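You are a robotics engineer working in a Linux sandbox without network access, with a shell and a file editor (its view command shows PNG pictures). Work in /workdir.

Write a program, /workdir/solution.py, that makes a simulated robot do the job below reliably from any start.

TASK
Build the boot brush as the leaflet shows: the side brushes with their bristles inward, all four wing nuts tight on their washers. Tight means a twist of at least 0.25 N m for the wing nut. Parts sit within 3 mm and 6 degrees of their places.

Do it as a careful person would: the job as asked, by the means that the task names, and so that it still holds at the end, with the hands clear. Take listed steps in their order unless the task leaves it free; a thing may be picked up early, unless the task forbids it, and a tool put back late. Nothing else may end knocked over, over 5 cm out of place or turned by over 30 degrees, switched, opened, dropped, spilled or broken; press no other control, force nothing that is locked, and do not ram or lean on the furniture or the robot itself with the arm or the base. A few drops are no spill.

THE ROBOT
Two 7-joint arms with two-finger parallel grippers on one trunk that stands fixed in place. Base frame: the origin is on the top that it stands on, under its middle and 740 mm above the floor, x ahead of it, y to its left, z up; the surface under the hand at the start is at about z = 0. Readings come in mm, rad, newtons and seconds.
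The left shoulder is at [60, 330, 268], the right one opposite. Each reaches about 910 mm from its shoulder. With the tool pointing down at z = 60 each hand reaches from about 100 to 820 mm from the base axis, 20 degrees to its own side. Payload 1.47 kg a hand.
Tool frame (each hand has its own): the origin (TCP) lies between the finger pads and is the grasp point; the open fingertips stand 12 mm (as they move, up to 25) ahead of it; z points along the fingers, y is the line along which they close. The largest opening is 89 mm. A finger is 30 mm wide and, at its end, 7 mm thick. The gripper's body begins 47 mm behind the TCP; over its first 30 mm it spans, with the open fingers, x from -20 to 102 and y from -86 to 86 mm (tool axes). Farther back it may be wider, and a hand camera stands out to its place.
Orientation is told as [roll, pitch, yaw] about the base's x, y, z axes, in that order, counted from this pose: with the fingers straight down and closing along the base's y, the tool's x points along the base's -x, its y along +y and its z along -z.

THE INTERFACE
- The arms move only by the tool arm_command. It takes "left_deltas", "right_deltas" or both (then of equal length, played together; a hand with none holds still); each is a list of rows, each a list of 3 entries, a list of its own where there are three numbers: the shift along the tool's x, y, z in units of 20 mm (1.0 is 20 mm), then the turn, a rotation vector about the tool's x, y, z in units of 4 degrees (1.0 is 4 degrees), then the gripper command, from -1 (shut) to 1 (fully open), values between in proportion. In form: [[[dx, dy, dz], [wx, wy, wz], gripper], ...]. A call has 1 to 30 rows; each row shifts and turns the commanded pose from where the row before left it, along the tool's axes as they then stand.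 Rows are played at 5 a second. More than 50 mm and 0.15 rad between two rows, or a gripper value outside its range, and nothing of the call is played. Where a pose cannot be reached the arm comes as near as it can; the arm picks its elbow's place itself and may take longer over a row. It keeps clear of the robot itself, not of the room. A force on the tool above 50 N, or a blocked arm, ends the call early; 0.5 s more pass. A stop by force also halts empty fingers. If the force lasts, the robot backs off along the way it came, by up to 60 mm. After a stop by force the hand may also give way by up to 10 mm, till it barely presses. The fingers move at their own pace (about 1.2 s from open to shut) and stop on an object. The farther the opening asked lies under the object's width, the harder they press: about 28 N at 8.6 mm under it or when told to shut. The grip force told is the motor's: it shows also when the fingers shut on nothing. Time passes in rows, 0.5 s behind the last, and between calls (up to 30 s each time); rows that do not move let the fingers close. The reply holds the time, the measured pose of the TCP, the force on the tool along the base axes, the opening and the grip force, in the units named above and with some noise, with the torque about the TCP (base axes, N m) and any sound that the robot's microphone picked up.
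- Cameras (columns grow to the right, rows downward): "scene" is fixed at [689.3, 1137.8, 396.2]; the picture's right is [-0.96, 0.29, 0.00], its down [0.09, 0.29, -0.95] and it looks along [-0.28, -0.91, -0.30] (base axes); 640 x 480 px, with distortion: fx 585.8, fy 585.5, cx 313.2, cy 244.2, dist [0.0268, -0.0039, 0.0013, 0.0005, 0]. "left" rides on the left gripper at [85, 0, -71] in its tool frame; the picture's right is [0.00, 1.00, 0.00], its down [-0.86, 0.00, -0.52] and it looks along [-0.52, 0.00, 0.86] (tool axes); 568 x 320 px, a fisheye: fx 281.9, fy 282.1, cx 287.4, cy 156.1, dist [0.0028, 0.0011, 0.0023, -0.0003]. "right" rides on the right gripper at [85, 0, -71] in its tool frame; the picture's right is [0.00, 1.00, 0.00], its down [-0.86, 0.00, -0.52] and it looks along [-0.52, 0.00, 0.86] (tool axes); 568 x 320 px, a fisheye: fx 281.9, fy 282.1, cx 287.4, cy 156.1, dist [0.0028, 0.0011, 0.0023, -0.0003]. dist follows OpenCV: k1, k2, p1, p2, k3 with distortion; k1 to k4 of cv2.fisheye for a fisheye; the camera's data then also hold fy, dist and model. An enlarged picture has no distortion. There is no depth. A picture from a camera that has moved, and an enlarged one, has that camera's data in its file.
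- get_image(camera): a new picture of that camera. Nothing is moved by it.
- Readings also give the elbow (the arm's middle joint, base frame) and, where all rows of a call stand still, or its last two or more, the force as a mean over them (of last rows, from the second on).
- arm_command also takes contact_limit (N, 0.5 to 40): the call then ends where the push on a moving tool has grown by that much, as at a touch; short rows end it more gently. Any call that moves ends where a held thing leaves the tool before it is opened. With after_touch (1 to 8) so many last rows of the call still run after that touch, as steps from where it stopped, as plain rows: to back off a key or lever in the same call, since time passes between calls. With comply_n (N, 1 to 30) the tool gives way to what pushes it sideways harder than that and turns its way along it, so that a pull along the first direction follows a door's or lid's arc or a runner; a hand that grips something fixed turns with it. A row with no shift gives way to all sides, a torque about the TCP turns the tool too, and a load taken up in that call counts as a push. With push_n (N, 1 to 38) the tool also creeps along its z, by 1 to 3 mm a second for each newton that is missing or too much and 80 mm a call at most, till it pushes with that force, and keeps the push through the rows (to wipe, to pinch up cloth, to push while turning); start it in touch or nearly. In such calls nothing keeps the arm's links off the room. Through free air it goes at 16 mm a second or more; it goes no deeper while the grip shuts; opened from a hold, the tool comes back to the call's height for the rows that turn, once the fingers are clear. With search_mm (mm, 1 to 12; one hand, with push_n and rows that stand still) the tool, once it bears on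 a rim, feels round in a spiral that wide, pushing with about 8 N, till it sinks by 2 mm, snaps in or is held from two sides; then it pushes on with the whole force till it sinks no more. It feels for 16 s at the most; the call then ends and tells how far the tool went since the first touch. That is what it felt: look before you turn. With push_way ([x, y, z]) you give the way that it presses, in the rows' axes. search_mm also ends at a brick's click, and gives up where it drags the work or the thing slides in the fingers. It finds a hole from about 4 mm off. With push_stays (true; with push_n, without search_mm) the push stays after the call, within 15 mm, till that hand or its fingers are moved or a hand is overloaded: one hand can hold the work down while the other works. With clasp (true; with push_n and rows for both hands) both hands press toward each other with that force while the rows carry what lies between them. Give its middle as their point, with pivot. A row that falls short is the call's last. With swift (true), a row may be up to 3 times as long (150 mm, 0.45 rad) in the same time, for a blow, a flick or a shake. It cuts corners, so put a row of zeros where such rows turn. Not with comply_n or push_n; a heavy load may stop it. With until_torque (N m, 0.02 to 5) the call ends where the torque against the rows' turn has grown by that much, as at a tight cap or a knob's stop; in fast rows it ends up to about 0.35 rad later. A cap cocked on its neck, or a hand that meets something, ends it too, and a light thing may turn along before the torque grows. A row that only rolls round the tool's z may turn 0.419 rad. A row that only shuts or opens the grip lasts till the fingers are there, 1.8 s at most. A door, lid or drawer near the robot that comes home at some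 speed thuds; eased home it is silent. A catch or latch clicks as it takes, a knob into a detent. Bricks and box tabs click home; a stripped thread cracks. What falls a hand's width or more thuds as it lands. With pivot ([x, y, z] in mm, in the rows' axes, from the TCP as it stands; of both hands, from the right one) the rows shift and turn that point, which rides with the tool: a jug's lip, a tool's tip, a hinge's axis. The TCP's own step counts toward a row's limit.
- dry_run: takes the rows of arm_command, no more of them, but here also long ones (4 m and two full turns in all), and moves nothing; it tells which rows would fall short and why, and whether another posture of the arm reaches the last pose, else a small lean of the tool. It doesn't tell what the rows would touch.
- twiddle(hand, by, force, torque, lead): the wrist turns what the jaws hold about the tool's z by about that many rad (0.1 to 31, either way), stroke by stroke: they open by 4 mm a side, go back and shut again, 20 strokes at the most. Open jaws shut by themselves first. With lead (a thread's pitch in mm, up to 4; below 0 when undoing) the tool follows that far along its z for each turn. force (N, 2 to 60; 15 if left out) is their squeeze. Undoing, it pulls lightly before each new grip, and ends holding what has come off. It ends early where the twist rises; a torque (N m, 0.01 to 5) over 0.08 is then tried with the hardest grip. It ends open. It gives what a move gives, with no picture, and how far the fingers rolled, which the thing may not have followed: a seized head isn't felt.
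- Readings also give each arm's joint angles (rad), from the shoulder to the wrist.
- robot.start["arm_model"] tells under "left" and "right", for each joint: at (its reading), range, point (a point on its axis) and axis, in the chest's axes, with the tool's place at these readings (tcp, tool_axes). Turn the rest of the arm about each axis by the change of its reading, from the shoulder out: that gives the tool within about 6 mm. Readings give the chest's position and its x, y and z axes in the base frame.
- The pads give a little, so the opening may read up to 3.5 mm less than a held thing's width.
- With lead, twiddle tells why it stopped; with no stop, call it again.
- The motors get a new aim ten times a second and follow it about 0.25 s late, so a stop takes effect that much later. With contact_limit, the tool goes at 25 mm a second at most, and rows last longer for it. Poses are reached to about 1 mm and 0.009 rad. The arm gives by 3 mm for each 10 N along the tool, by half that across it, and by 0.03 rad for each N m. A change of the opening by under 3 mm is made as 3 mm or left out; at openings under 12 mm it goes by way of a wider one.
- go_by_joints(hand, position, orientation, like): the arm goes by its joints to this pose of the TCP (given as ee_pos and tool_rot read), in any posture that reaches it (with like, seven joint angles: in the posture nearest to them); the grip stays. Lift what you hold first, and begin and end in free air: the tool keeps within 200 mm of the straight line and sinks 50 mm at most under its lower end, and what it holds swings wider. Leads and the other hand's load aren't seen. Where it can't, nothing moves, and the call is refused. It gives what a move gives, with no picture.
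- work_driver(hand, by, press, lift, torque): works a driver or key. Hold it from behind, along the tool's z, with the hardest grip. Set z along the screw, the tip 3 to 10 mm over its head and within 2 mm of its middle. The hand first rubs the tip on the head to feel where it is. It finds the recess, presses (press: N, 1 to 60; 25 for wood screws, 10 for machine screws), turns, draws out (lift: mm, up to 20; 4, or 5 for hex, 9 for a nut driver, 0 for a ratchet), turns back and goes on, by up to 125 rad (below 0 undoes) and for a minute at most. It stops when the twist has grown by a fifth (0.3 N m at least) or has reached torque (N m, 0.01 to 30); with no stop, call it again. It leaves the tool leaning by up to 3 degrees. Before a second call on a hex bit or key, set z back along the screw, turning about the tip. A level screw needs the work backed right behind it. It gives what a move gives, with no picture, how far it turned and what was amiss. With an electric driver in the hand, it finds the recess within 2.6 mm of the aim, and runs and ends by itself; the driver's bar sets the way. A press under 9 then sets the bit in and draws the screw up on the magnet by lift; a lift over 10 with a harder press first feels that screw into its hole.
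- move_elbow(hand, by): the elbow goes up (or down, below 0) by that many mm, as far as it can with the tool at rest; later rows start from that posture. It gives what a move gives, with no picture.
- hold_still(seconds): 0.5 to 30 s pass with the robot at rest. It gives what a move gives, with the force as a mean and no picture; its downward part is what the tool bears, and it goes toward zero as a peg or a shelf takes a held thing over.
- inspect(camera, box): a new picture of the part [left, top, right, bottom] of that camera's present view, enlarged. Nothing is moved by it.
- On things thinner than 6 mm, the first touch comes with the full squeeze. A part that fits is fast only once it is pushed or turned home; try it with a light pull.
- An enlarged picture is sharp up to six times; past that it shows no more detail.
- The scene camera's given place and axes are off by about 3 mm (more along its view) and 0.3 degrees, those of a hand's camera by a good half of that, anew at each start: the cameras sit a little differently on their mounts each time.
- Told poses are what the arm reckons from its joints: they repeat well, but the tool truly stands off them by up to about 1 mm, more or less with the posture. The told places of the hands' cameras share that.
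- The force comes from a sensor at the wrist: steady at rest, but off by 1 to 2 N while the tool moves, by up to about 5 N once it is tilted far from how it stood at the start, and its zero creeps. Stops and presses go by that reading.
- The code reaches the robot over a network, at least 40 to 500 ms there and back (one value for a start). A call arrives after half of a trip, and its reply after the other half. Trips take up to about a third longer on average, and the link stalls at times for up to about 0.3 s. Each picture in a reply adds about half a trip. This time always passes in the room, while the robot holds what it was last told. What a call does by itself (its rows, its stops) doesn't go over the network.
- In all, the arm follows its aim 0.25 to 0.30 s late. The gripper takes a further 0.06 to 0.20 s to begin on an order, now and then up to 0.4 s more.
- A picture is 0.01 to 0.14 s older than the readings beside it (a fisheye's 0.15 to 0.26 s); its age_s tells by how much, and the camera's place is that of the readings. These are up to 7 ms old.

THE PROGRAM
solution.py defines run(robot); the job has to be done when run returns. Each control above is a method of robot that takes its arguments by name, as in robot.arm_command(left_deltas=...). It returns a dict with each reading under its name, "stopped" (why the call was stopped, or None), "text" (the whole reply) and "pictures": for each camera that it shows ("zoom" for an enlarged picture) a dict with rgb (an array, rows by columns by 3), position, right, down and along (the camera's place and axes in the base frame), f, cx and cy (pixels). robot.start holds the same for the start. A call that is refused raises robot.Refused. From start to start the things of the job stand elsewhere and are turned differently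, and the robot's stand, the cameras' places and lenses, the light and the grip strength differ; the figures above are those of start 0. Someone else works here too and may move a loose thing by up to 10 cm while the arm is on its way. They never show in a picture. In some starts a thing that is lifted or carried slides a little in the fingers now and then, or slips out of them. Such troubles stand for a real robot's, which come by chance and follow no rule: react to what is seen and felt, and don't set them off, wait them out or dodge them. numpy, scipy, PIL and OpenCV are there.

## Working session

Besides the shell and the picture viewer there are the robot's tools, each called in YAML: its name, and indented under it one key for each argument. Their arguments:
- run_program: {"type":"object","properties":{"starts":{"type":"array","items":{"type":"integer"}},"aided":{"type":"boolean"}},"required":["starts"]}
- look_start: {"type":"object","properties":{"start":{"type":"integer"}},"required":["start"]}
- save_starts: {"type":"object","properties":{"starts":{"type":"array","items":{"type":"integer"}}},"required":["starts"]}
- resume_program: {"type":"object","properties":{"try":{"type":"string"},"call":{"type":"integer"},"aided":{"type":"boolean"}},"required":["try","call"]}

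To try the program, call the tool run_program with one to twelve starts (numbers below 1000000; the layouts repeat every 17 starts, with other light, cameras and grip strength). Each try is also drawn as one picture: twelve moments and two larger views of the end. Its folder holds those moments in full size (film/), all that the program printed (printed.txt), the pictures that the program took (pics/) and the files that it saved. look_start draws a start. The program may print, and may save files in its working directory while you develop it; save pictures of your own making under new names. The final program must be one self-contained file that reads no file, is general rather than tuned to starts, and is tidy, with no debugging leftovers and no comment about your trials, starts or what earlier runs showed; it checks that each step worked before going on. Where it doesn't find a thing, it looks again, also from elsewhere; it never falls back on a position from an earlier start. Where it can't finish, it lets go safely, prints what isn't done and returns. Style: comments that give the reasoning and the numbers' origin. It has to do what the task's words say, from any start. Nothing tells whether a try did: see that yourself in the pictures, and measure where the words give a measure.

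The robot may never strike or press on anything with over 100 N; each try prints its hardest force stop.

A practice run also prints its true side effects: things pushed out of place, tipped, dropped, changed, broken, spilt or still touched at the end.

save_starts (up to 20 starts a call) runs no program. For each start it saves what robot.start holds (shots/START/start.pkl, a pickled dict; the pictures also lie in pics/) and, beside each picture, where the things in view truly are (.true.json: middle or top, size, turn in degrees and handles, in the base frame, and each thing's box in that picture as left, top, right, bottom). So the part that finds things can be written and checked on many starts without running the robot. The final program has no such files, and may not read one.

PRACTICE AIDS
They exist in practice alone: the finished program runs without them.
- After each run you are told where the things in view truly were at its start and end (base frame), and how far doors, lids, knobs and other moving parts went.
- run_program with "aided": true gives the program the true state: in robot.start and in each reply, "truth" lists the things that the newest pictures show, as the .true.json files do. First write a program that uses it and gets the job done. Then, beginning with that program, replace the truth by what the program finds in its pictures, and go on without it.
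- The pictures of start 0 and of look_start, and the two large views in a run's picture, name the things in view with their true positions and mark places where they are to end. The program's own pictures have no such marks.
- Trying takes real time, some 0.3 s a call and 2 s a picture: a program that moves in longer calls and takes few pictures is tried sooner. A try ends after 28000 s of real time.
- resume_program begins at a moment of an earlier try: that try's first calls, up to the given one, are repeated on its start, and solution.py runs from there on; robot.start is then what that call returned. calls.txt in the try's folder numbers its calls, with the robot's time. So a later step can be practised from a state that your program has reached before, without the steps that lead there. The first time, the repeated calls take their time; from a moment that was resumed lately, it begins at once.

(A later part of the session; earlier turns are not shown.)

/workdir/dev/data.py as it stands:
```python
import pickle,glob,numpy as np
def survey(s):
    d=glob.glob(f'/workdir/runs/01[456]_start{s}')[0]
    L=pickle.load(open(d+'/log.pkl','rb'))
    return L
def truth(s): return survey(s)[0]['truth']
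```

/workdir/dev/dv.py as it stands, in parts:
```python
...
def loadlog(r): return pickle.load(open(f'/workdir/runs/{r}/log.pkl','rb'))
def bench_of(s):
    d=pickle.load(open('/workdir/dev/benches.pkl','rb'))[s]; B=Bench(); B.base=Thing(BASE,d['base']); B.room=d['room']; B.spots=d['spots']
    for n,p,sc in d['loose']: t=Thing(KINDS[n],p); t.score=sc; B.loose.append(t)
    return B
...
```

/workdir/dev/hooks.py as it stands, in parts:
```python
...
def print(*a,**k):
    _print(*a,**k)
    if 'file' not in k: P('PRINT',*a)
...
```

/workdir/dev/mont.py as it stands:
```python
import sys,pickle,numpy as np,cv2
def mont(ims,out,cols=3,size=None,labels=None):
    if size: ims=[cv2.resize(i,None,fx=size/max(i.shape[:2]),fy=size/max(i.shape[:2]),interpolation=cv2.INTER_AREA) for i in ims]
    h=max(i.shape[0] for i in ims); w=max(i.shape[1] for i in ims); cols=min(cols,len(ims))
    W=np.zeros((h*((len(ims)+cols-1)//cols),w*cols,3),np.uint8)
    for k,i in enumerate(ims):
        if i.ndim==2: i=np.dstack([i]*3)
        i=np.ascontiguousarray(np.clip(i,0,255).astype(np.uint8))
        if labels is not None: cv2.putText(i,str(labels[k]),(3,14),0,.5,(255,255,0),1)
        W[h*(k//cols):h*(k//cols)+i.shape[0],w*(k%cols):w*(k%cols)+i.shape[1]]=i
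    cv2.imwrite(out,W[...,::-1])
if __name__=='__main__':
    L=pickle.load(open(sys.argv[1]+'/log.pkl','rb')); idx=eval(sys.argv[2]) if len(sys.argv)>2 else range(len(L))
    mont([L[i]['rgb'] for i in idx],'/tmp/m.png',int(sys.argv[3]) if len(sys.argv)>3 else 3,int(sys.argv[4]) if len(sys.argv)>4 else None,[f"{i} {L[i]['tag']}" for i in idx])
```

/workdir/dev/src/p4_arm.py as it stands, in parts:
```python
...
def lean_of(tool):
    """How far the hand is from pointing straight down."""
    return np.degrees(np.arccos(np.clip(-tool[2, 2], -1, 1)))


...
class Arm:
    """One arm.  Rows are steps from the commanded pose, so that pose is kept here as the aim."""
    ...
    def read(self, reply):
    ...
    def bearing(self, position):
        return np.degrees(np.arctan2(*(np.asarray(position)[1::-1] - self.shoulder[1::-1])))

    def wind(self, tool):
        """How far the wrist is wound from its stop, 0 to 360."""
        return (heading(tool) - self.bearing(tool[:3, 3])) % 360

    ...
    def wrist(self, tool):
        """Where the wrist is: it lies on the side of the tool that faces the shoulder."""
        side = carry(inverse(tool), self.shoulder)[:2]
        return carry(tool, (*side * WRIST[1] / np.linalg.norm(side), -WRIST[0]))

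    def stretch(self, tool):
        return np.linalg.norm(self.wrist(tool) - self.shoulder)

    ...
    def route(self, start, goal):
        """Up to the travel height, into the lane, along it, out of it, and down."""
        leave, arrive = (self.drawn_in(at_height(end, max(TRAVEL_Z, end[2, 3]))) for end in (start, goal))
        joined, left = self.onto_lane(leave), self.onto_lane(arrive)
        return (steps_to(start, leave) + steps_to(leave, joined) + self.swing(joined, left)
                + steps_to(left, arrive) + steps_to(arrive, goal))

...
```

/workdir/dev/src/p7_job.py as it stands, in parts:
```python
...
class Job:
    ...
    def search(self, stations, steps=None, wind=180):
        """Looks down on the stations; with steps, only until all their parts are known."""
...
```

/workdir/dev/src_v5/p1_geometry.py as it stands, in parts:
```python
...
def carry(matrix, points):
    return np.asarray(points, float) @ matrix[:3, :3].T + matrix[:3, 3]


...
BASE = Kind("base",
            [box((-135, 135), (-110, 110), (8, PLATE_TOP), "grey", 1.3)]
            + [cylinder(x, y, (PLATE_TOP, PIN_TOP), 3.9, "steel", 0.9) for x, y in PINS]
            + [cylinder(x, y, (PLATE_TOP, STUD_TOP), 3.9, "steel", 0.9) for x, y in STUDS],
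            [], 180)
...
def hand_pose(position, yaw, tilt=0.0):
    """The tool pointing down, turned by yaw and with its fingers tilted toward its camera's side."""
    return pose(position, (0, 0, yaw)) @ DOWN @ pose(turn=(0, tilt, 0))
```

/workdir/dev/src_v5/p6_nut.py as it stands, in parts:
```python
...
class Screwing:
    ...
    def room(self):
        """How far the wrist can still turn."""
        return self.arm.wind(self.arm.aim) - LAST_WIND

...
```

```bash
cd /workdir && for s in 9 10 11; do echo "== $s"; grep -E "STRAY|PLAN|DROP|PRINT|=====.*(fallen)" runs/040_start$s/trace.txt | grep -v "sc 0.0[0-9]" | grep -v "None$" | grep -v "False$" | awk '/STRAY/{split($0,a,"#"); split(a[2],b,/[- ]/); if (b[2]-b[1]<5) next; key=$0; sub(/.*\] \[/,"",key)} {print}' | cut -c1-135 | sed 's/STRAY wing nut//;s/PRINT Trying again://' | head -27; done
```

```text
== 9
[121 208s]  the fingers did not close on the scraper.
[185 316s]  the arm stopped in row 5 (left hand): the held thing left the tool; the commanded pose is now the measur
[635 1019s] DROP wing nut [ 93.44 -91.61 223.7 ]
[636 1021s]  practice drop of a wing nut.
[758 1280s]  #107-115 [383. 247.] [-1. 14. 34.] tilt 1 sc 0.21 err [-268. -223.   23.] true tilt 0
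[775 1325s] DROP wing nut [ -1.52 -17.37 244.3 ]
[776 1326s]  practice drop of a wing nut.
[899 1590s]  #149-157 [383. 247.] [-0. 14. 34.] tilt 1 sc 0.24 err [-210.  -52.   23.] true tilt 180
[914 1635s] DROP wing nut [111.96  77.04 243.7 ]
[915 1636s]  practice drop of a wing nut.
[1043 1916s]  #191-199 [593. 299.] [ 184. -101.   12.] tilt 179 sc 0.66 err [-0. -0.  1.] true tilt 180
[1046 1916s] PLAN 20 240 w 18 [11.  0. -9.] lean 31 -> [413. 538.  -0.] lean 60 tilt 90
[1054 1965s]  the wing nut is caught on something.
[1181 2240s]  #231-239 [384. 244.] [-0. 13. 34.] tilt 1 sc 0.19 err [-228.  -56.   25.] true tilt 90
[1396 2703s]  #269-277 [384. 244.] [-0. 13. 34.] tilt 1 sc 0.20 err [-228.  -56.   25.] true tilt 90
[1399 2703s] ===== fallen wing nut pick [618. 307.  25.] wind 210 tilt 0 worth 8.0 g [-9.   0.  24.9] 30.0 90 seat [492.53 577.98  -0. 
[1420 2786s] PRINT stood up fallen wing nut
[1534 3054s]  #309-317 [385. 245.] [-0. 13. 34.] tilt 2 sc 0.18 err [-111. -332.   25.] true tilt 90
[1534 3054s]  no fallen wing nut is in sight and in reach.
[1685 3454s]  #358-366 [382. 246.] [ 0. 14. 34.] tilt 1 sc 0.21 err [-111. -332.   25.] true tilt 90
[1685 3454s]  no fallen wing nut is in sight and in reach.
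[1807 3745s]  #398-406 [384. 245.] [-0. 14. 35.] tilt 1 sc 0.18 err [-111. -332.   26.] true tilt 90
[1807 3745s]  no fallen wing nut is in sight and in reach.
[1920 3999s]  #434-442 [494. 579.] [314. 165.   9.] tilt 89 sc 0.76 err [-0. -1.  0.] true tilt 90
[1923 3999s] PLAN 8 96 w 22 [-20.  20.  11.] lean 25 -> [413. 538.  -0.] lean 45 tilt 45
[1930 4034s]  the fingers did not close on the wing nut.
[2066 4323s]  #478-486 [382. 248.] [-0. 14. 34.] tilt 0 sc 0.21 err [-109. -338.   25.] true tilt 90
== 10
[550 944s] DROP wing nut [ 87.56  16.7  244.2 ]
[551 946s]  practice drop of a wing nut.
[671 1197s]  #100-108 [433. 308.] [73. -9. 31.] tilt 122 sc 0.44 err [-284.  -78.   20.] true tilt 0
[689 1242s] DROP wing nut [114.32  75.61 244.  ]
[690 1243s]  practice drop of a wing nut.
[810 1505s]  #142-150 [433. 307.] [73. -9. 31.] tilt 121 sc 0.52 err [ -41. -140.   20.] true tilt 0
[827 1543s] DROP wing nut [-93.39  94.06 224.2 ]
[828 1544s]  practice drop of a wing nut.
[948 1806s]  #184-192 [204. -32.] [-335.  -22.   12.] tilt 4 sc 0.58 err [-123. -235.  -21.] true tilt 75
[951 1806s] PLAN 20 240 w 39 [ 0.  8. 27.] lean 4 -> [402. 593.   0.] lean 0 tilt 0
[971 1872s] PRINT recover wing nut True
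[1106 2177s]  #231-239 [327. 202.] [-73.  14.  35.] tilt 79 sc 0.50 err [ 0. -1.  2.] true tilt 75
[1332 2690s]  #277-285 [328. 202.] [-73.  15.  33.] tilt 82 sc 0.54 err [-0. -0.  0.] true tilt 78
[1550 3171s]  #319-327 [328. 202.] [-73.  15.  33.] tilt 82 sc 0.56 err [-0.  0.  0.] true tilt 78
[1550 3171s]  no wing nut is in sight and in reach.
[1673 3465s]  #359-367 [327. 202.] [-73.  15.  33.] tilt 82 sc 0.57 err [-0.  1. -0.] true tilt 78
[1673 3465s]  no wing nut is in sight and in reach.
[1796 3741s]  #399-407 [327. 202.] [-73.  14.  35.] tilt 80 sc 0.56 err [ 0. -0.  2.] true tilt 78
[1796 3741s]  no wing nut is in sight and in reach.
[1919 4017s]  #439-447 [327. 202.] [-73.  14.  35.] tilt 80 sc 0.53 err [ 0. -0.  2.] true tilt 78
[1919 4017s]  no wing nut is in sight and in reach.
[2042 4284s]  #479-487 [327. 202.] [-74.  15.  33.] tilt 82 sc 0.54 err [-0.  0. -0.] true tilt 78
[2042 4284s]  no wing nut is in sight and in reach.
[2165 4549s]  #519-527 [327. 202.] [-74.  14.  35.] tilt 78 sc 0.52 err [ 0. -0.  2.] true tilt 78
[2165 4549s]  no wing nut is in sight and in reach.
[2288 4822s]  #559-567 [327. 202.] [-74.  14.  33.] tilt 82 sc 0.56 err [-0.  0. -0.] true tilt 78
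[2288 4822s]  no wing nut is in sight and in reach.
== 11
[119 230s]  the fingers did not close on the scraper.
[346 654s]  the arm stopped in row 5 (left hand): the held thing left the tool; the commanded pose is now the measur
[621 1169s] DROP wing nut [-87.01 -52.87 245.1 ]
[622 1170s]  practice drop of a wing nut.
[649 1231s] DROP wing nut [-30.25 -32.82 244.2 ]
[650 1233s]  practice drop of a wing nut.
[770 1512s]  #111-119 [328. 203.] [-73.  19.  31.] tilt 121 sc 0.44 err [-1.  0.  1.] true tilt 123
[788 1563s] DROP wing nut [-89.42 -52.43 244.  ]
[789 1565s]  practice drop of a wing nut.
[911 1850s]  #153-161 [338.  90.] [-146.  -69.   14.] tilt 51 sc 0.75 err [   9. -113.  -16.] true tilt 123
[914 1850s] PLAN 6 72 w 39 [ -0. -20.  29.] lean 23 -> [213. -59.   0.] lean 45 tilt 0
[923 1897s]  the wing nut is caught on something.
[1045 2188s]  #193-201 [327. 204.] [-74.  19.  32.] tilt 123 sc 0.42 err [-1.  0.  2.] true tilt 123
[1061 2232s]  the arm stopped in row 5 (left hand): the held thing left the tool; the commanded pose is now the meas
[1202 2569s]  #239-247 [327. 204.] [-73.  19.  32.] tilt 123 sc 0.42 err [-2.  0.  2.] true tilt 123
[1205 2569s] ===== fallen wing nut pick [310.  39.  28.] wind 104 tilt -39 worth 9.9 g [10.86 -0.   28.4 ] 4.875 90 seat [493.47 660.81
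[1216 2627s]  the arm stopped in row 19 (left hand): the held thing left the tool; the commanded pose is now the mea
[1336 2936s]  #280-288 [254. 156.] [-158.   37.   12.] tilt 179 sc 0.65 err [-75. -47. -18.] true tilt 123
[1339 2936s] PLAN 20 240 w 18 [ 8.  0. -3.] lean 1 -> [213. -59.   0.] lean 60 tilt 120
[1360 3031s] PRINT recover wing nut True
[1484 3337s]  #323-331 [328. 203.] [-73.  19.  32.] tilt 123 sc 0.40 err [-1.  0.  2.] true tilt 123
[1487 3337s] ===== fallen wing nut pick [219. -66.  25.] wind 228 tilt 0 worth 6.0 g [-9.    0.   24.83] 30.0 123 seat [613.47 500.81  
[1511 3428s] PRINT stood up fallen wing nut
[1650 3779s]  #371-379 [327. 203.] [-73.  19.  32.] tilt 122 sc 0.39 err [-2.  0.  2.] true tilt 123
[1653 3779s] ===== fallen wing nut pick [718. 363.  25.] wind 39 tilt 0 worth 7.2 g [-9.   0.  24.8] 30.0 90 seat [293.47 500.81   0.  
[1676 3874s] PRINT stood up fallen wing nut
[1843 4270s]  #427-435 [328. 204.] [-73.  19.  32.] tilt 122 sc 0.38 err [-1.  0.  2.] true tilt 123
```

```bash
cd /workdir && for r in runs/0[1-4]*_start*; do if [ -f $r/trace.txt ]; then awk -v r=$r '/=====/{k=$4; n=0} /taken/{n=1} /PLAN/{k="RESCUE"} /stop:.*held thing left/{match($0,/row [0-9]+/); printf "%s %s %s %s | ", substr(r,6), k, n, substr($0,RSTART+4,RLENGTH-4)}' $r/trace.txt; fi; done; echo; grep -h "Trying" runs/037*/printed.txt | cut -c1-90 | sort | uniq -c; echo; awk -F'[][ ]' '$2>=1046 && $2<=1056' runs/040_start9/trace.txt | cut -c1-200;  awk -F'[][ ]' '$2>=914 && $2<=925' runs/040_start11/trace.txt | cut -c1-200
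```

```text
023_start22 sole 1 5 | 023_start25 sole 0 5 | 023_start26 sole 0 5 | 023_start27 washer 0 1 | 027_start31 sole 1 5 | 027_start36 washer 0 6 | 027_start36 wing 0 5 | 027_start40 washer 1 3 | 027_start44 wing 0 5 | 030_start11 fallen 1 7 | 030_start16 spacer 1 7 | 031_start49 washer 1 4 | 031_start52 side 1 4 | 031_start52 washer 1 9 | 031_start52 wing 0 5 | 032_start51 sole 1 4 | 032_start54 wing 1 13 | 032_start59 sole 0 5 | 032_start59 scraper 0 5 | 032_start59 side 1 6 | 032_start59 side 1 4 | 032_start66 side 0 5 | 032_start66 side 1 4 | 032_start66 wing 0 6 | 036_start49 sole 0 5 | 036_start49 spacer 0 5 | 038_start11 side 0 5 | 038_start11 side 0 5 | 038_start4 spacer 1 4 | 039_start4 scraper 1 1 | 039_start4 RESCUE 1 13 | 039_start6 side 0 5 | 040_start11 side 0 5 | 040_start11 RESCUE 1 8 | 040_start11 wing 1 5 | 040_start11 fallen 1 19 | 040_start11 fallen 1 5 | 040_start11 fallen 1 7 | 040_start6 RESCUE 1 14 | 040_start7 washer 1 11 | 040_start9 scraper 0 5 | 040_start9 RESCUE 1 9 | 
     14 Trying again: no sole brush is in sight and in reach.
      1 Trying again: the arm stopped in row 13 (left hand): the held thing left the tool; the com
      1 Trying again: the arm stopped in row 14 (left hand): the held thing left the tool; the com
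      4 Trying again: the arm stopped in row 5 (left hand): the held thing left the tool; the comm
      2 Trying again: the arm stopped in row 6 (left hand): the held thing left the tool; the comm
      1 Trying again: the fingers did not close on the sole brush.
      1 Trying again: the fingers did not close on the washer.
      1 Trying again: the fingers did not close on the wing nut.
      1 Trying again: the sole brush is not seen in the hand as it was taken.

[1046 1916s] PLAN 20 240 w 18 [11.  0. -9.] lean 31 -> [413. 538.  -0.] lean 60 tilt 90
[1051 1959s]   settled [ 0.17  0.18 -0.43] [-0.06 -0.03 -0.12]
[1053 1963s]   grip 18.1 [0.  1.  0.2]
[1054 1965s]    stop: stopped in row 9 (left hand): the held thing left the tool; the comman []
[1054 1965s]   sink [-60  15] True at [600.5 291.4  73. ] e [ 0. -0.  0.] [0. 0. 0.] F [0.3 1.2 0.2] T [-0.2   0.    0.07] op 0.0
[1054 1965s] PRINT Trying again: the wing nut is caught on something.
[914 1850s] PLAN 6 72 w 39 [ -0. -20.  29.] lean 23 -> [213. -59.   0.] lean 45 tilt 0
[920 1890s]   settled [-0.24  0.2  -0.03] [ 0.26 -0.13 -0.05]
[922 1894s]   grip 39.9 [1.3 1.1 1.2]
[923 1897s]    stop: stopped in row 8 (left hand): the held thing left the tool; the comman []
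[923 1897s]   sink [-60  15] True at [328.6  94.8  76.5] e [ 0.  0. -0.] [0. 0. 0.] F [0.7 1.1 0.7] T [-0.13  0.15 -0.07] op 0.0
[923 1897s] PRINT Trying again: the wing nut is caught on something.
```

```bash
cd /workdir && grep -n -B12 -A2 "forearm" runs/040_start11/trace.txt | cut -c1-230 | head -40; echo; awk -F'[][ ]' '$2>=1157 && $2<=1167' runs/040_start6/trace.txt | cut -c1-200
```

```text
3190-[1828 4233s] STRAY wing nut #427-430 [254. 156.] [-72.  19.  32.] tilt 124 sc 0.44 err [-1.  1.  2.] true tilt 123
3191-[1843 4270s] STRAY wing nut #427-435 [328. 204.] [-73.  19.  32.] tilt 122 sc 0.38 err [-1.  0.  2.] true tilt 123
3192-[1843 4270s] PLAN 0 0 None
3193-[1843 4270s] PRINT recover wing nut False
3194-[1844 4270s]    dry: left hand would fall short: row 24, 25, 26, 27, 28, 29, 30 (row 24: the arm would meet the other arm; short by 9.0 mm and 0.052 rad; another posture o
3195-[1847 4270s] ===== fallen wing nut pick [607. 511.  28.] wind 284 tilt -39 worth 7.8 g [10.81 -0.   28.35] 4.875 123 seat [ 253.47 -139.19    0.  ] wind 106 worth 11.3
3196-[1850 4294s]   note #436 [('fallen wing nut4', 295, 503, 0.71), ('fallen wing nut6', 613, 500, 0.87)]
3197-[1852 4301s]   sink [62.2  4. ] False at [608.5 509.4  56.2] e [-0.21  0.49  0.05] [0.07 0.38 0.23] F [ 3.  -0.9  0.3] T [ 0.15  0.37 -0.2 ] op 52.1
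3198-[1855 4305s]   settled [-0.04  0.73 -0.08] [0.41 0.1  0.01]
3199-[1856 4308s]   sink [27.8  4. ] False at [608.1 509.3  28. ] e [-0.1   0.75  0.27] [0.34 0.15 0.02] F [ 3.3 -1.2  0. ] T [ 0.15  0.39 -0.22] op 52.1
3200-[1857 4309s]   grip 39.9 [ 3.2 -0.9  0.5]
3201-[1858 4311s]   taken [ 9.89 -0.   28.76] at [608.5 509.   87.8] e [-0.33  0.95  0.72] [0.34 0.15 0.02] F [ 3.1 -1.4 -0.3] T [ 0.18  0.38 -0.19] op 39.9 J [ 1.62 -1.18 -1.88  1.81 -0.54  0.86  1.88]
3202:[1861 4329s]    stop: stopped in row 9 (left hand): the arm was blocked (forearm on somethin ['the left forearm leant on something, up to 58 N', 'hardest press of base, trunk or arm so far: 57 N', 'stops so far: 1']
3203:[1861 4329s] PRINT Trying again: the arm stopped in row 9 (left hand): the arm was blocked (forearm on something outside); the commanded pose is now the measured one.
3204-[1863 4338s]    stop:  ['hardest press of base, trunk or arm so far: 57 N', 'stops so far: 1']
3205-[1864 4344s]    stop:  ['hardest press of base, trunk or arm so far: 57 N', 'stops so far: 1']

[1157 2170s] PLAN 2 24 w 24 [ -4.   7. -18.] lean 2 -> [393. 555.  -0.] lean 0 tilt 180
[1162 2200s]   settled [-0.5   0.31  1.06] [-0.08  0.09 -0.27]
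[1164 2204s]   grip 22.8 [-0.4  1.   0.1]
[1165 2208s]   sink [-60  15] False at [435.4 378.7 108.4] e [ 0.67  0.11 -0.02] [-0.17  0.11  0.06] F [-0.4  0.8  0.1] T [-0.12 -0.08 -0.02] op 22.8
[1166 2211s]    stop: stopped in row 14 (left hand): the held thing left the tool; the comma ['heard: thud']
[1166 2211s] PRINT Trying again: the arm stopped in row 14 (left hand): the held thing left the tool; the commanded pose is now the measured one.
```

```bash
cd /workdir && awk -F'[][ ]' '$2>=1399 && $2<=1560' runs/040_start9/trace.txt | grep -E "note|=====|PRINT|dry" | cut -c1-170 | awk '{k=$0; sub(/^.*#[0-9]+/,"",k); if(k!=l)print; l=k}' | head -14; awk -F'[][ ]' '$2>=1923 && $2<=1931' runs/040_start9/trace.txt | cut -c1-170; awk -F'[][ ]' '$2>=1861 && $2<=1868' runs/040_start11/trace.txt | cut -c1-200 | grep -v hardest; ls runs/040_start11/pics | tail -3; ls runs/040_start11/pics | grep -E "^18(5|6)"; cat > /tmp/a.py <<'E'
exec(open('/workdir/dev/dv.py').read())
B=bench_of(11); r=B.room[B.room[:,2]==0]; print(len(r)); 
import matplotlib; matplotlib.use('Agg'); import matplotlib.pyplot as plt
plt.figure(figsize=(7,7)); plt.plot(*r[:,:2].T,'k.',ms=1); plt.plot(*B.spots[:,:2].T,'g.'); plt.plot(253,-139,'r*'); plt.plot(60,330,'bo'); plt.plot(*carry(B.base.pose,BASE.corners)[:,:2].T,'m.'); plt.axis('equal'); plt.savefig('/tmp/m.png')
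E
python3 /tmp/a.py
```

```text
[1399 2703s] ===== fallen wing nut pick [618. 307.  25.] wind 210 tilt 0 worth 8.0 g [-9.   0.  24.9] 30.0 90 seat [492.53 577.98  -0.  ] wind 111 worth 12.1
[1402 2742s]   note #278 [('fallen wing nut6', 840, 429, 0.77), ('fallen washer1', 107, 368, 0.61), ('fallen wing nut2', 610, 303, 0.8)]
[1420 2786s]   note #279 [('fallen wing nut6', 840, 429, 0.77), ('fallen washer1', 107, 368, 0.61), ('fallen wing nut2', 494, 579, 0.84)]
[1420 2786s] PRINT stood up fallen wing nut
[1423 2792s]   note #280 [('fallen washer1', 107, 368, 0.61), ('fallen wing nut6', 839, 430, 0.79), ('fallen wing nut4', 495, 579, 0.6)]
[1426 2798s]   note #281 [('fallen washer1', 107, 368, 0.61), ('fallen wing nut4', 495, 579, 0.6), ('fallen wing nut6', 839, 430, 0.81)]
[1435 2821s]   note #284 [('fallen wing nut4', 495, 579, 0.6), ('fallen wing nut6', 839, 430, 0.81), ('fallen washer1', 107, 368, 0.61)]
[1439 2828s]    dry: left hand would fall short: row 12 (row 12: the arm would meet the other arm; short by 32.0 mm and 0.087 rad; no clear posture reaches the last pose 
[1440 2828s]    dry: left hand would fall short: row 9, 10, 11 (row 9: the arm would meet the other arm; short by 38.0 mm and 0.087 rad; no clear posture reaches the last
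[1443 2834s]   note #286 [('fallen wing nut4', 495, 579, 0.6), ('fallen wing nut6', 839, 430, 0.81), ('fallen washer1', 107, 368, 0.61)]
[1452 2861s]   note #289 [('fallen washer1', 107, 368, 0.61), ('fallen wing nut6', 840, 429, 0.73), ('fallen wing nut2', 495, 577, 0.72)]
[1455 2869s]   note #290 [('fallen washer1', 107, 368, 0.61), ('fallen wing nut6', 840, 430, 0.76), ('fallen wing nut2', 494, 577, 0.71)]
[1458 2875s]   note #291 [('fallen washer1', 107, 368, 0.61), ('fallen wing nut6', 840, 430, 0.76), ('fallen wing nut3', 494, 578, 0.78)]
[1461 2879s]   note #292 [('fallen wing nut6', 840, 430, 0.76), ('fallen wing nut3', 494, 578, 0.78), ('fallen washer1', 107, 368, 0.61)]
[1923 3999s] PLAN 8 96 w 22 [-20.  20.  11.] lean 25 -> [413. 538.  -0.] lean 45 tilt 45
[1928 4030s]   settled [ 0.5  -0.2  -0.95] [ 0.08 -0.1  -0.05]
[1930 4034s]   grip 14.7 [0.4 0.7 5. ]
[1930 4034s] PRINT Trying again: the fingers did not close on the wing nut.
[1861 4329s] PRINT Trying again: the arm stopped in row 9 (left hand): the arm was blocked (forearm on something outside); the commanded pose is now the measured one.
[1866 4352s]   sink [50  4] False at [606.9 509.   40.3] e [-0.51 -0.64 -1.77] [ 0.16  0.11 -0.09] F [ 3.5 -1.2  0.1] T [ 0.2   0.43 -0.22] op 39.9
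[1867 4356s]   sink [14  3  1] True at [606.9 508.3  28.8] e [ 0.  0. -0.] [-0.  0. -0.] F [ 3.2 -0.9  0.6] T [ 0.14  0.39 -0.22] op 39.9
978_zoom.png
997_zoom.json
997_zoom.png
1852_zoom.json
1852_zoom.png
1855_zoom.json
1855_zoom.png
1859_zoom.json
1859_zoom.png
1863_zoom.json
1863_zoom.png
1867_zoom.json
1867_zoom.png
0Traceback (most recent call last):
  File "/tmp/a.py", line 3, in <module>
    import matplotlib; matplotlib.use('Agg'); import matplotlib.pyplot as plt
    ^^^^^^^^^^^^^^^^^
ModuleNotFoundError: No module named 'matplotlib'
```

View /workdir/runs/040_start11/film.png

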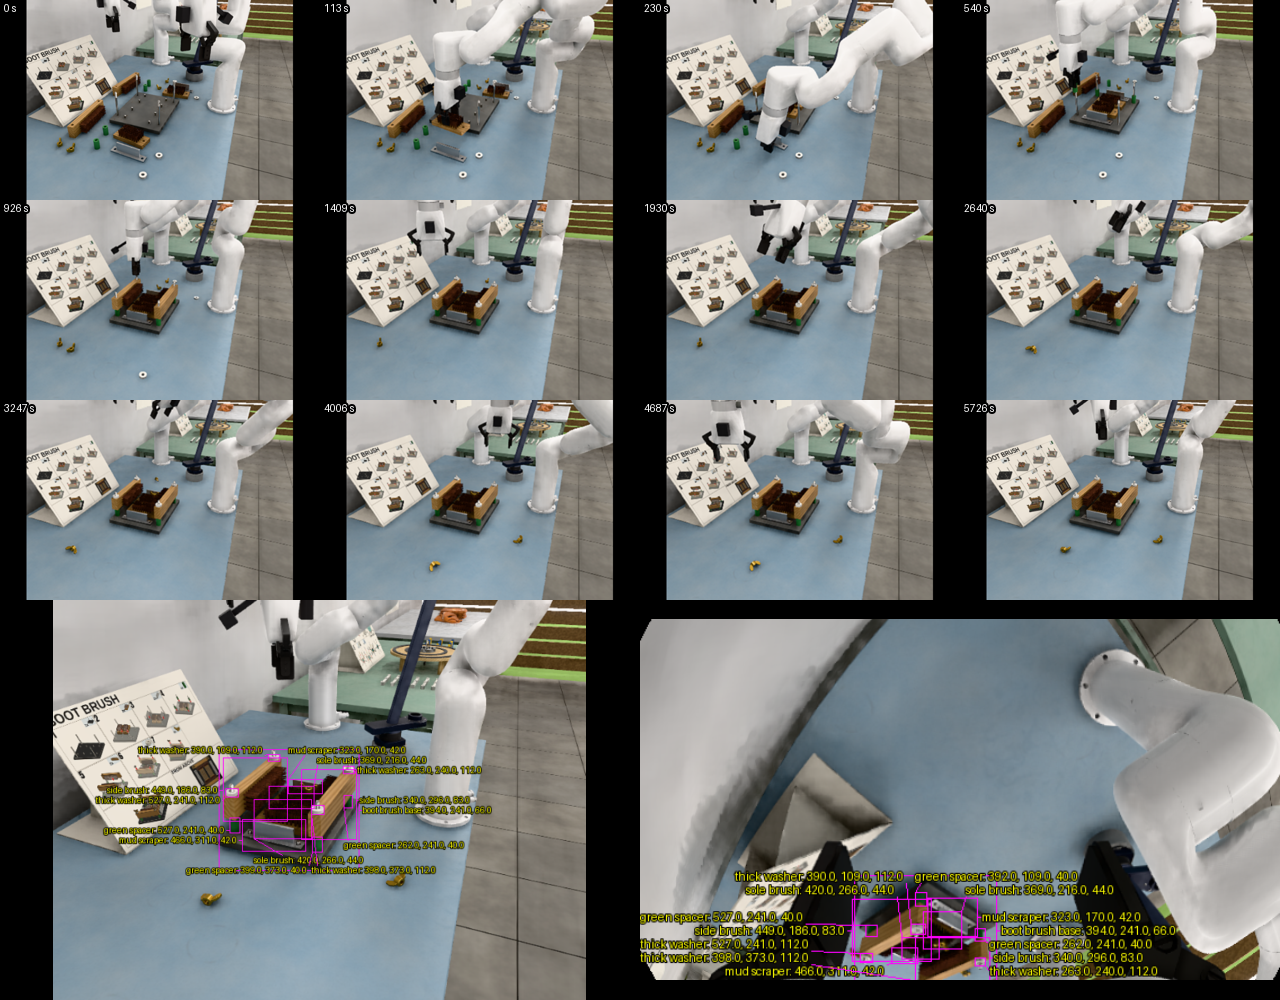

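```bash
cd /workdir && sed -n 1857,1865p runs/040_start11/calls.txt; grep -n "def untwist" -A3 dev/src/p4_arm.py | head -5; cat > /tmp/a.py <<'E'
exec(open('/workdir/dev/dv.py').read())
L=loadlog('040_start11')
for e in L[430:440]: print(e['call'],e['tool'][:3,3].round(),e['tag'])
E
python3 /tmp/a.py; awk -F'[][ ]' '$2>=1660 && $2<=1870' runs/040_start11/trace.txt | grep -E "JOINTS|taken" | cut -c1-220; grep -l "forearm\|upper arm\|elbow.*leant\|leant on" runs/*/trace.txt
```

```text
1857 4309.2 s arm_command
1858 4311.1 s arm_command
1859 4318.0 s arm_command
1860 4323.9 s arm_command
1861 4329.0 s arm_command
1862 4330.9 s hold_still
1863 4337.8 s arm_command
1864 4343.5 s arm_command
1865 4349.4 s arm_command
201:    def untwist(self):
202-        """The arm picks its own posture.  If that has drifted far, it is brought back to elbow up and wrist unflipped."""
203-        if np.abs(self.joints - EASY_JOINTS)[[0, 2, 4]].max() < 1.9:
204-            return
1828 [251. 268. 294.] look_at
1831 [350. 194. 256.] look_at
1834 [273. 196. 200.] look_at
1837 [334. 150. 200.] look_at
1840 [373. 234. 200.] look_at
1843 [299. 251. 200.] look_at
1850 [608. 511. 129.] take
1876 [358. 250. 375.] look_at
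1879 [573. 498. 346.] look_at
1882 [516. 443. 345.] look_at
[1665 3839s]   taken [-8.98  0.   24.9 ] at [719.6 362.2  85.1] e [ 0.02 -0.86 -0.09] [-0.09 -0.08  0.3 ] F [ 2.8 -0.3  0.6] T [0.04 0.41 0.02] op 39.3 J [ 2.46 -1.21 -1.92  1.2  -1.1   1.41 -1.89]
[1858 4311s]   taken [ 9.89 -0.   28.76] at [608.5 509.   87.8] e [-0.33  0.95  0.72] [0.34 0.15 0.02] F [ 3.1 -1.4 -0.3] T [ 0.18  0.38 -0.19] op 39.9 J [ 1.62 -1.18 -1.88  1.81 -0.54  0.86  1.88]
runs/023_start27/trace.txt
runs/029_start11/trace.txt
runs/029_start7/trace.txt
runs/040_start11/trace.txt
```

View /workdir/start0/pics/000_scene.png

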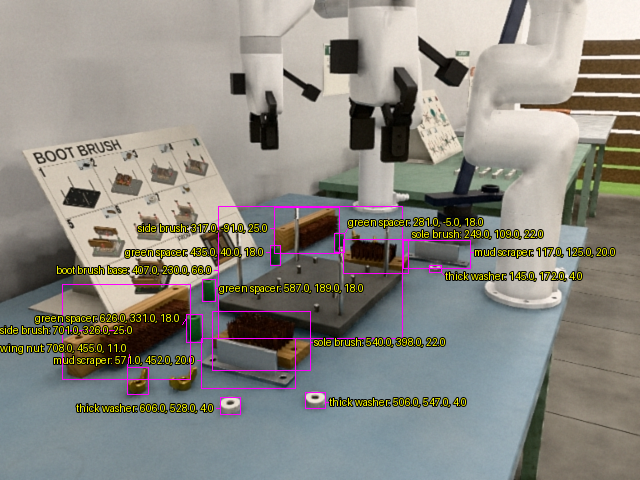

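```bash
cd /workdir && cat > /tmp/a.py <<'E'
import re,glob,numpy as np
np.set_printoptions(precision=2,suppress=True,linewidth=170)
def rows(pat):
    R=[]
    for f in sorted(glob.glob(f'/workdir/runs/{pat}/trace.txt')):
        for l in open(f):
            m=re.search(r'taken .* at \[([^\]]*)\].* J \[([^\]]*)\]',l)
            if m:
                p=np.array(m.group(1).split(),float); J=np.array(m.group(2).split(),float)
                b=np.arctan2(p[1]-330,p[0]-60)
                # elbow
                from scipy.spatial.transform import Rotation as Ro
                e=Ro.from_euler('ZYZ',J[:3]).apply([52.5,0,293])
                R.append([-e[0]*np.sin(b)+e[1]*np.cos(b),e[2]+268,np.hypot(e[0]+60,e[1]+330),np.abs(J[[0,2,4]]).max()])
    return np.array(R)
from scipy.spatial.transform import Rotation as Ro
print(Ro.from_euler('ZYZ',[-0.82,-0.333,0.335]).apply([52.5,0,293])+[60,330,268],'vs [38.8, 283.0, 561.0]')
for a in np.arange(-3.1,3.1,.05):
    e=Ro.from_euler('ZYZ',[-0.82+a,-0.333,0.335]).apply([52.5,0,293])+[60,330,268]
    if np.linalg.norm(e-[38.8,283,561])<6: print(a,e)
E
python3 /tmp/a.py; python3 - <<'E'
import pickle,glob,numpy as np
np.set_printoptions(precision=2,suppress=True,linewidth=170)
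d=pickle.load(open(sorted(glob.glob('/workdir/shots/*/start.pkl'))[0],'rb')); m=d['arm_model']['left']
for k in m: print(k,np.array(m[k]).tolist())
print(d['left_elbow'],d['left_ee_pos'])
E
```

```text
[ 39.25 377.54 561.11] vs [38.8, 283.0, 561.0]
2.199999999999981 [ 33.78 285.24 561.11]
2.249999999999981 [ 36.05 283.99 561.11]
2.2999999999999807 [ 38.38 282.85 561.11]
2.3499999999999805 [ 40.76 281.83 561.11]
2.3999999999999804 [ 43.19 280.93 561.11]
at [-0.82083, -0.33266, 0.33475, 2.15356, 0.11257, 1.30481, 2.61101]
range [[-3.05433, 3.05433], [-2.02458, 2.05949], [-3.05433, 3.05433], [-0.05236, 3.15905], [-3.05433, 3.05433], [-1.65806, 3.10669], [-3.05433, 3.05433]]
point [[60.0, 330.0, 0.0], [60.0, 330.0, 0.0], [-5.2, 260.0, 277.0], [39.4, 282.5, 293.2], [345.9, 453.2, 277.5], [345.9, 453.2, 277.5], [411.4, 491.7, 180.5]]
axis [[0.0, 0.0, -1.0], [-0.7317, 0.6816, 0.0], [0.2226, 0.2389, -0.9452], [-0.4794, 0.871, 0.1073], [-0.8313, -0.4899, 0.2627], [-0.508, 0.8614, -0.0011], [-0.0008, 0.0009, 1.0]]
slides [False, False, False, False, False, False, False]
tcp [411.5, 491.5, 30.7]
tool_axes [[-1.0, -0.0023, -0.0008], [-0.0023, 1.0, -0.0009], [0.0008, -0.0009, -1.0]]
[38.8, 283.0, 561.0] [411.5, 491.4, 298.8]
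```

```bash
cd /workdir && cat > /tmp/a.py <<'E'
exec(open('/workdir/dev/dv.py').read())
class R: start=pickle.load(open(sorted(glob.glob('/workdir/shots/*/start.pkl'))[0],'rb'))
a=Arm(R,'left')
def hp(p,w,t): return hand_pose(p,a.bearing(p)+w,t)
s=hp((608.5,509,87.8),284,-39); g=hp((253.5,-139,90),106,55)
P=a.route(s,g); print(len(P))
for i in range(0,len(P),3): print(i,P[i][:3,3].round(),round(lean_of(P[i])),round(a.wind(P[i])),a.wrist(P[i]).round(),round(a.stretch(P[i])))
B=bench_of(11); print(B.room.min(0),B.room.max(0)); 
for i in range(60,len(P)): print(i,np.linalg.norm(B.room-a.wrist(P[i]),axis=1).min().round(),end=' | ')
E
python3 /tmp/a.py; grep -h -m1 "leant on" runs/023_start27/trace.txt runs/029_start11/trace.txt runs/029_start7/trace.txt | cut -c1-200
```

```text
57
0 [608. 509. 127.] 39 284 [460. 602. 317.] 487
3 [608. 509. 245.] 39 284 [457. 609. 429.] 511
6 [505. 475. 245.] 19 284 [391. 519. 472.] 432
9 [402. 442. 245.] 0 284 [330. 418. 492.] 362
12 [413. 401. 245.] 0 269 [339. 386. 492.] 362
15 [419. 359. 245.] 0 253 [343. 353. 492.] 362
18 [420. 317. 245.] 0 238 [344. 320. 492.] 362
21 [416. 276. 245.] 0 223 [341. 287. 492.] 362
24 [407. 234. 245.] 0 208 [334. 255. 492.] 362
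27 [394. 195. 245.] 0 192 [323. 223. 492.] 362
30 [376. 157. 245.] 0 177 [309. 193. 492.] 362
33 [353. 121. 245.] 0 162 [291. 165. 492.] 362
36 [327.  88. 245.] 0 147 [271. 139. 492.] 362
39 [297.  59. 245.] 0 131 [247. 116. 492.] 362
42 [264.  33. 245.] 0 116 [221.  96. 492.] 362
45 [242.  -2. 245.] 7 106 [227.  84. 488.] 369
48 [247. -60. 245.] 28 107 [296.  79. 457.] 393
51 [ 252. -119.  245.] 48 106 [354.  60. 401.] 421
54 [ 254. -139.  168.] 55 106 [365.  46. 309.] 418
[-274.77 -276.74   -0.  ] [961.28 973.07 336.  ]
[528 896s]    stop: stopped in row 24 (right hand): the arm was blocked; the commanded pos ['the right forearm leant on something, up to 19 N', 'stops so far: 1']
[272 452s]    stop:  ['the left forearm leant on something, up to 7 N']
[217 452s]    stop:  ['the left forearm leant on something, up to 5 N']
```

```bash
cd /workdir && cat > /tmp/a.py <<'E'
import re,glob,numpy as np
from scipy.spatial.transform import Rotation as Ro
np.set_printoptions(precision=2,suppress=True,linewidth=170)
def el(J): return Ro.from_euler('ZYZ',np.array(J[:3])*(-1,1,-1)).apply([52.5,0,293])
def rows(pat):
    R=[]
    for f in sorted(glob.glob(f'/workdir/runs/{pat}/trace.txt')):
        for l in open(f):
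            m=re.search(r'taken .* at \[([^\]]*)\].* J \[([^\]]*)\]',l)
            if m:
                p=np.array(m.group(1).split(),float); J=np.array(m.group(2).split(),float)
                b=np.arctan2(p[1]-330,p[0]-60); e=el(J)
                R.append([-e[0]*np.sin(b)+e[1]*np.cos(b),e[2]+268,np.abs(J[[0,2,4]]).max()])
    return np.array(R)
print(el([-0.82,-0.333,0.335])+[60,330,268], el([1.62,-1.18,-1.88])+[60,330,268])
for pat in('032*','036*','038*','040_start[0-58]','040_start[679]','040_start1[01]'):
    R=rows(pat); print(pat,len(R)); print(np.percentile(R,(0,2,10,50,90,98,100),axis=0).T)
E
python3 /tmp/a.py; grep -c JOINTS runs/040*/trace.txt runs/036*/trace.txt | tr '\n' ' '
```

```text
[ 39.25 282.46 561.11] [123.57 604.2  364.84]
032* 224
[[-173.56 -107.07  -81.03  -12.1    52.51  150.72  175.26]
 [ 359.28  405.69  448.17  532.58  563.59  565.14  565.62]
 [   0.03    0.12    0.42    0.93    1.82    2.29    2.69]]
036* 92
[[-177.72 -118.13  -80.04   -9.63   97.29  154.2   283.49]
 [ 351.04  380.49  461.54  531.75  563.19  564.34  564.88]
 [   0.23    0.3     0.41    0.98    2.01    2.55    2.91]]
038* 124
[[-101.8   -95.05  -71.9    -0.24  130.73  175.96  195.78]
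 [ 348.37  400.11  446.28  537.09  563.31  565.37  565.59]
 [   0.15    0.28    0.51    1.09    2.07    2.57    2.8 ]]
040_start[0-58] 96
[[-114.55 -105.81  -54.85   13.57  170.87  233.81  271.09]
 [ 299.39  401.33  441.96  534.29  563.65  565.08  565.16]
 [   0.02    0.07    0.29    0.93    1.77    2.21    2.48]]
040_start[679] 50
[[-246.21 -132.74  -92.57   -9.    121.22  227.19  251.37]
 [ 381.76  410.88  439.73  527.98  562.91  564.86  565.27]
 [   0.08    0.09    0.33    0.99    2.06    2.34    2.85]]
040_start1[01] 43
[[-107.52  -95.72  -76.8    -1.43  155.42  245.62  270.17]
 [ 240.16  334.29  387.5   523.05  562.77  564.66  565.26]
 [   0.07    0.15    0.3     1.02    2.34    2.83    2.86]]
runs/040_start0/trace.txt:1 runs/040_start1/trace.txt:1 runs/040_start10/trace.txt:0 runs/040_start11/trace.txt:5 runs/040_start2/trace.txt:1 runs/040_start3/trace.txt:1 runs/040_start4/trace.txt:1 runs/040_start5/trace.txt:1 runs/040_start6/trace.txt:0 runs/040_start7/trace.txt:2 runs/040_start8/trace.txt:0 runs/040_start9/trace.txt:3 runs/036_start49/trace.txt:0 runs/036_start55/trace.txt:0 runs/036_start57/trace.txt:0 runs/036_start62/trace.txt:0 runs/036_start63/trace.txt:1 
```

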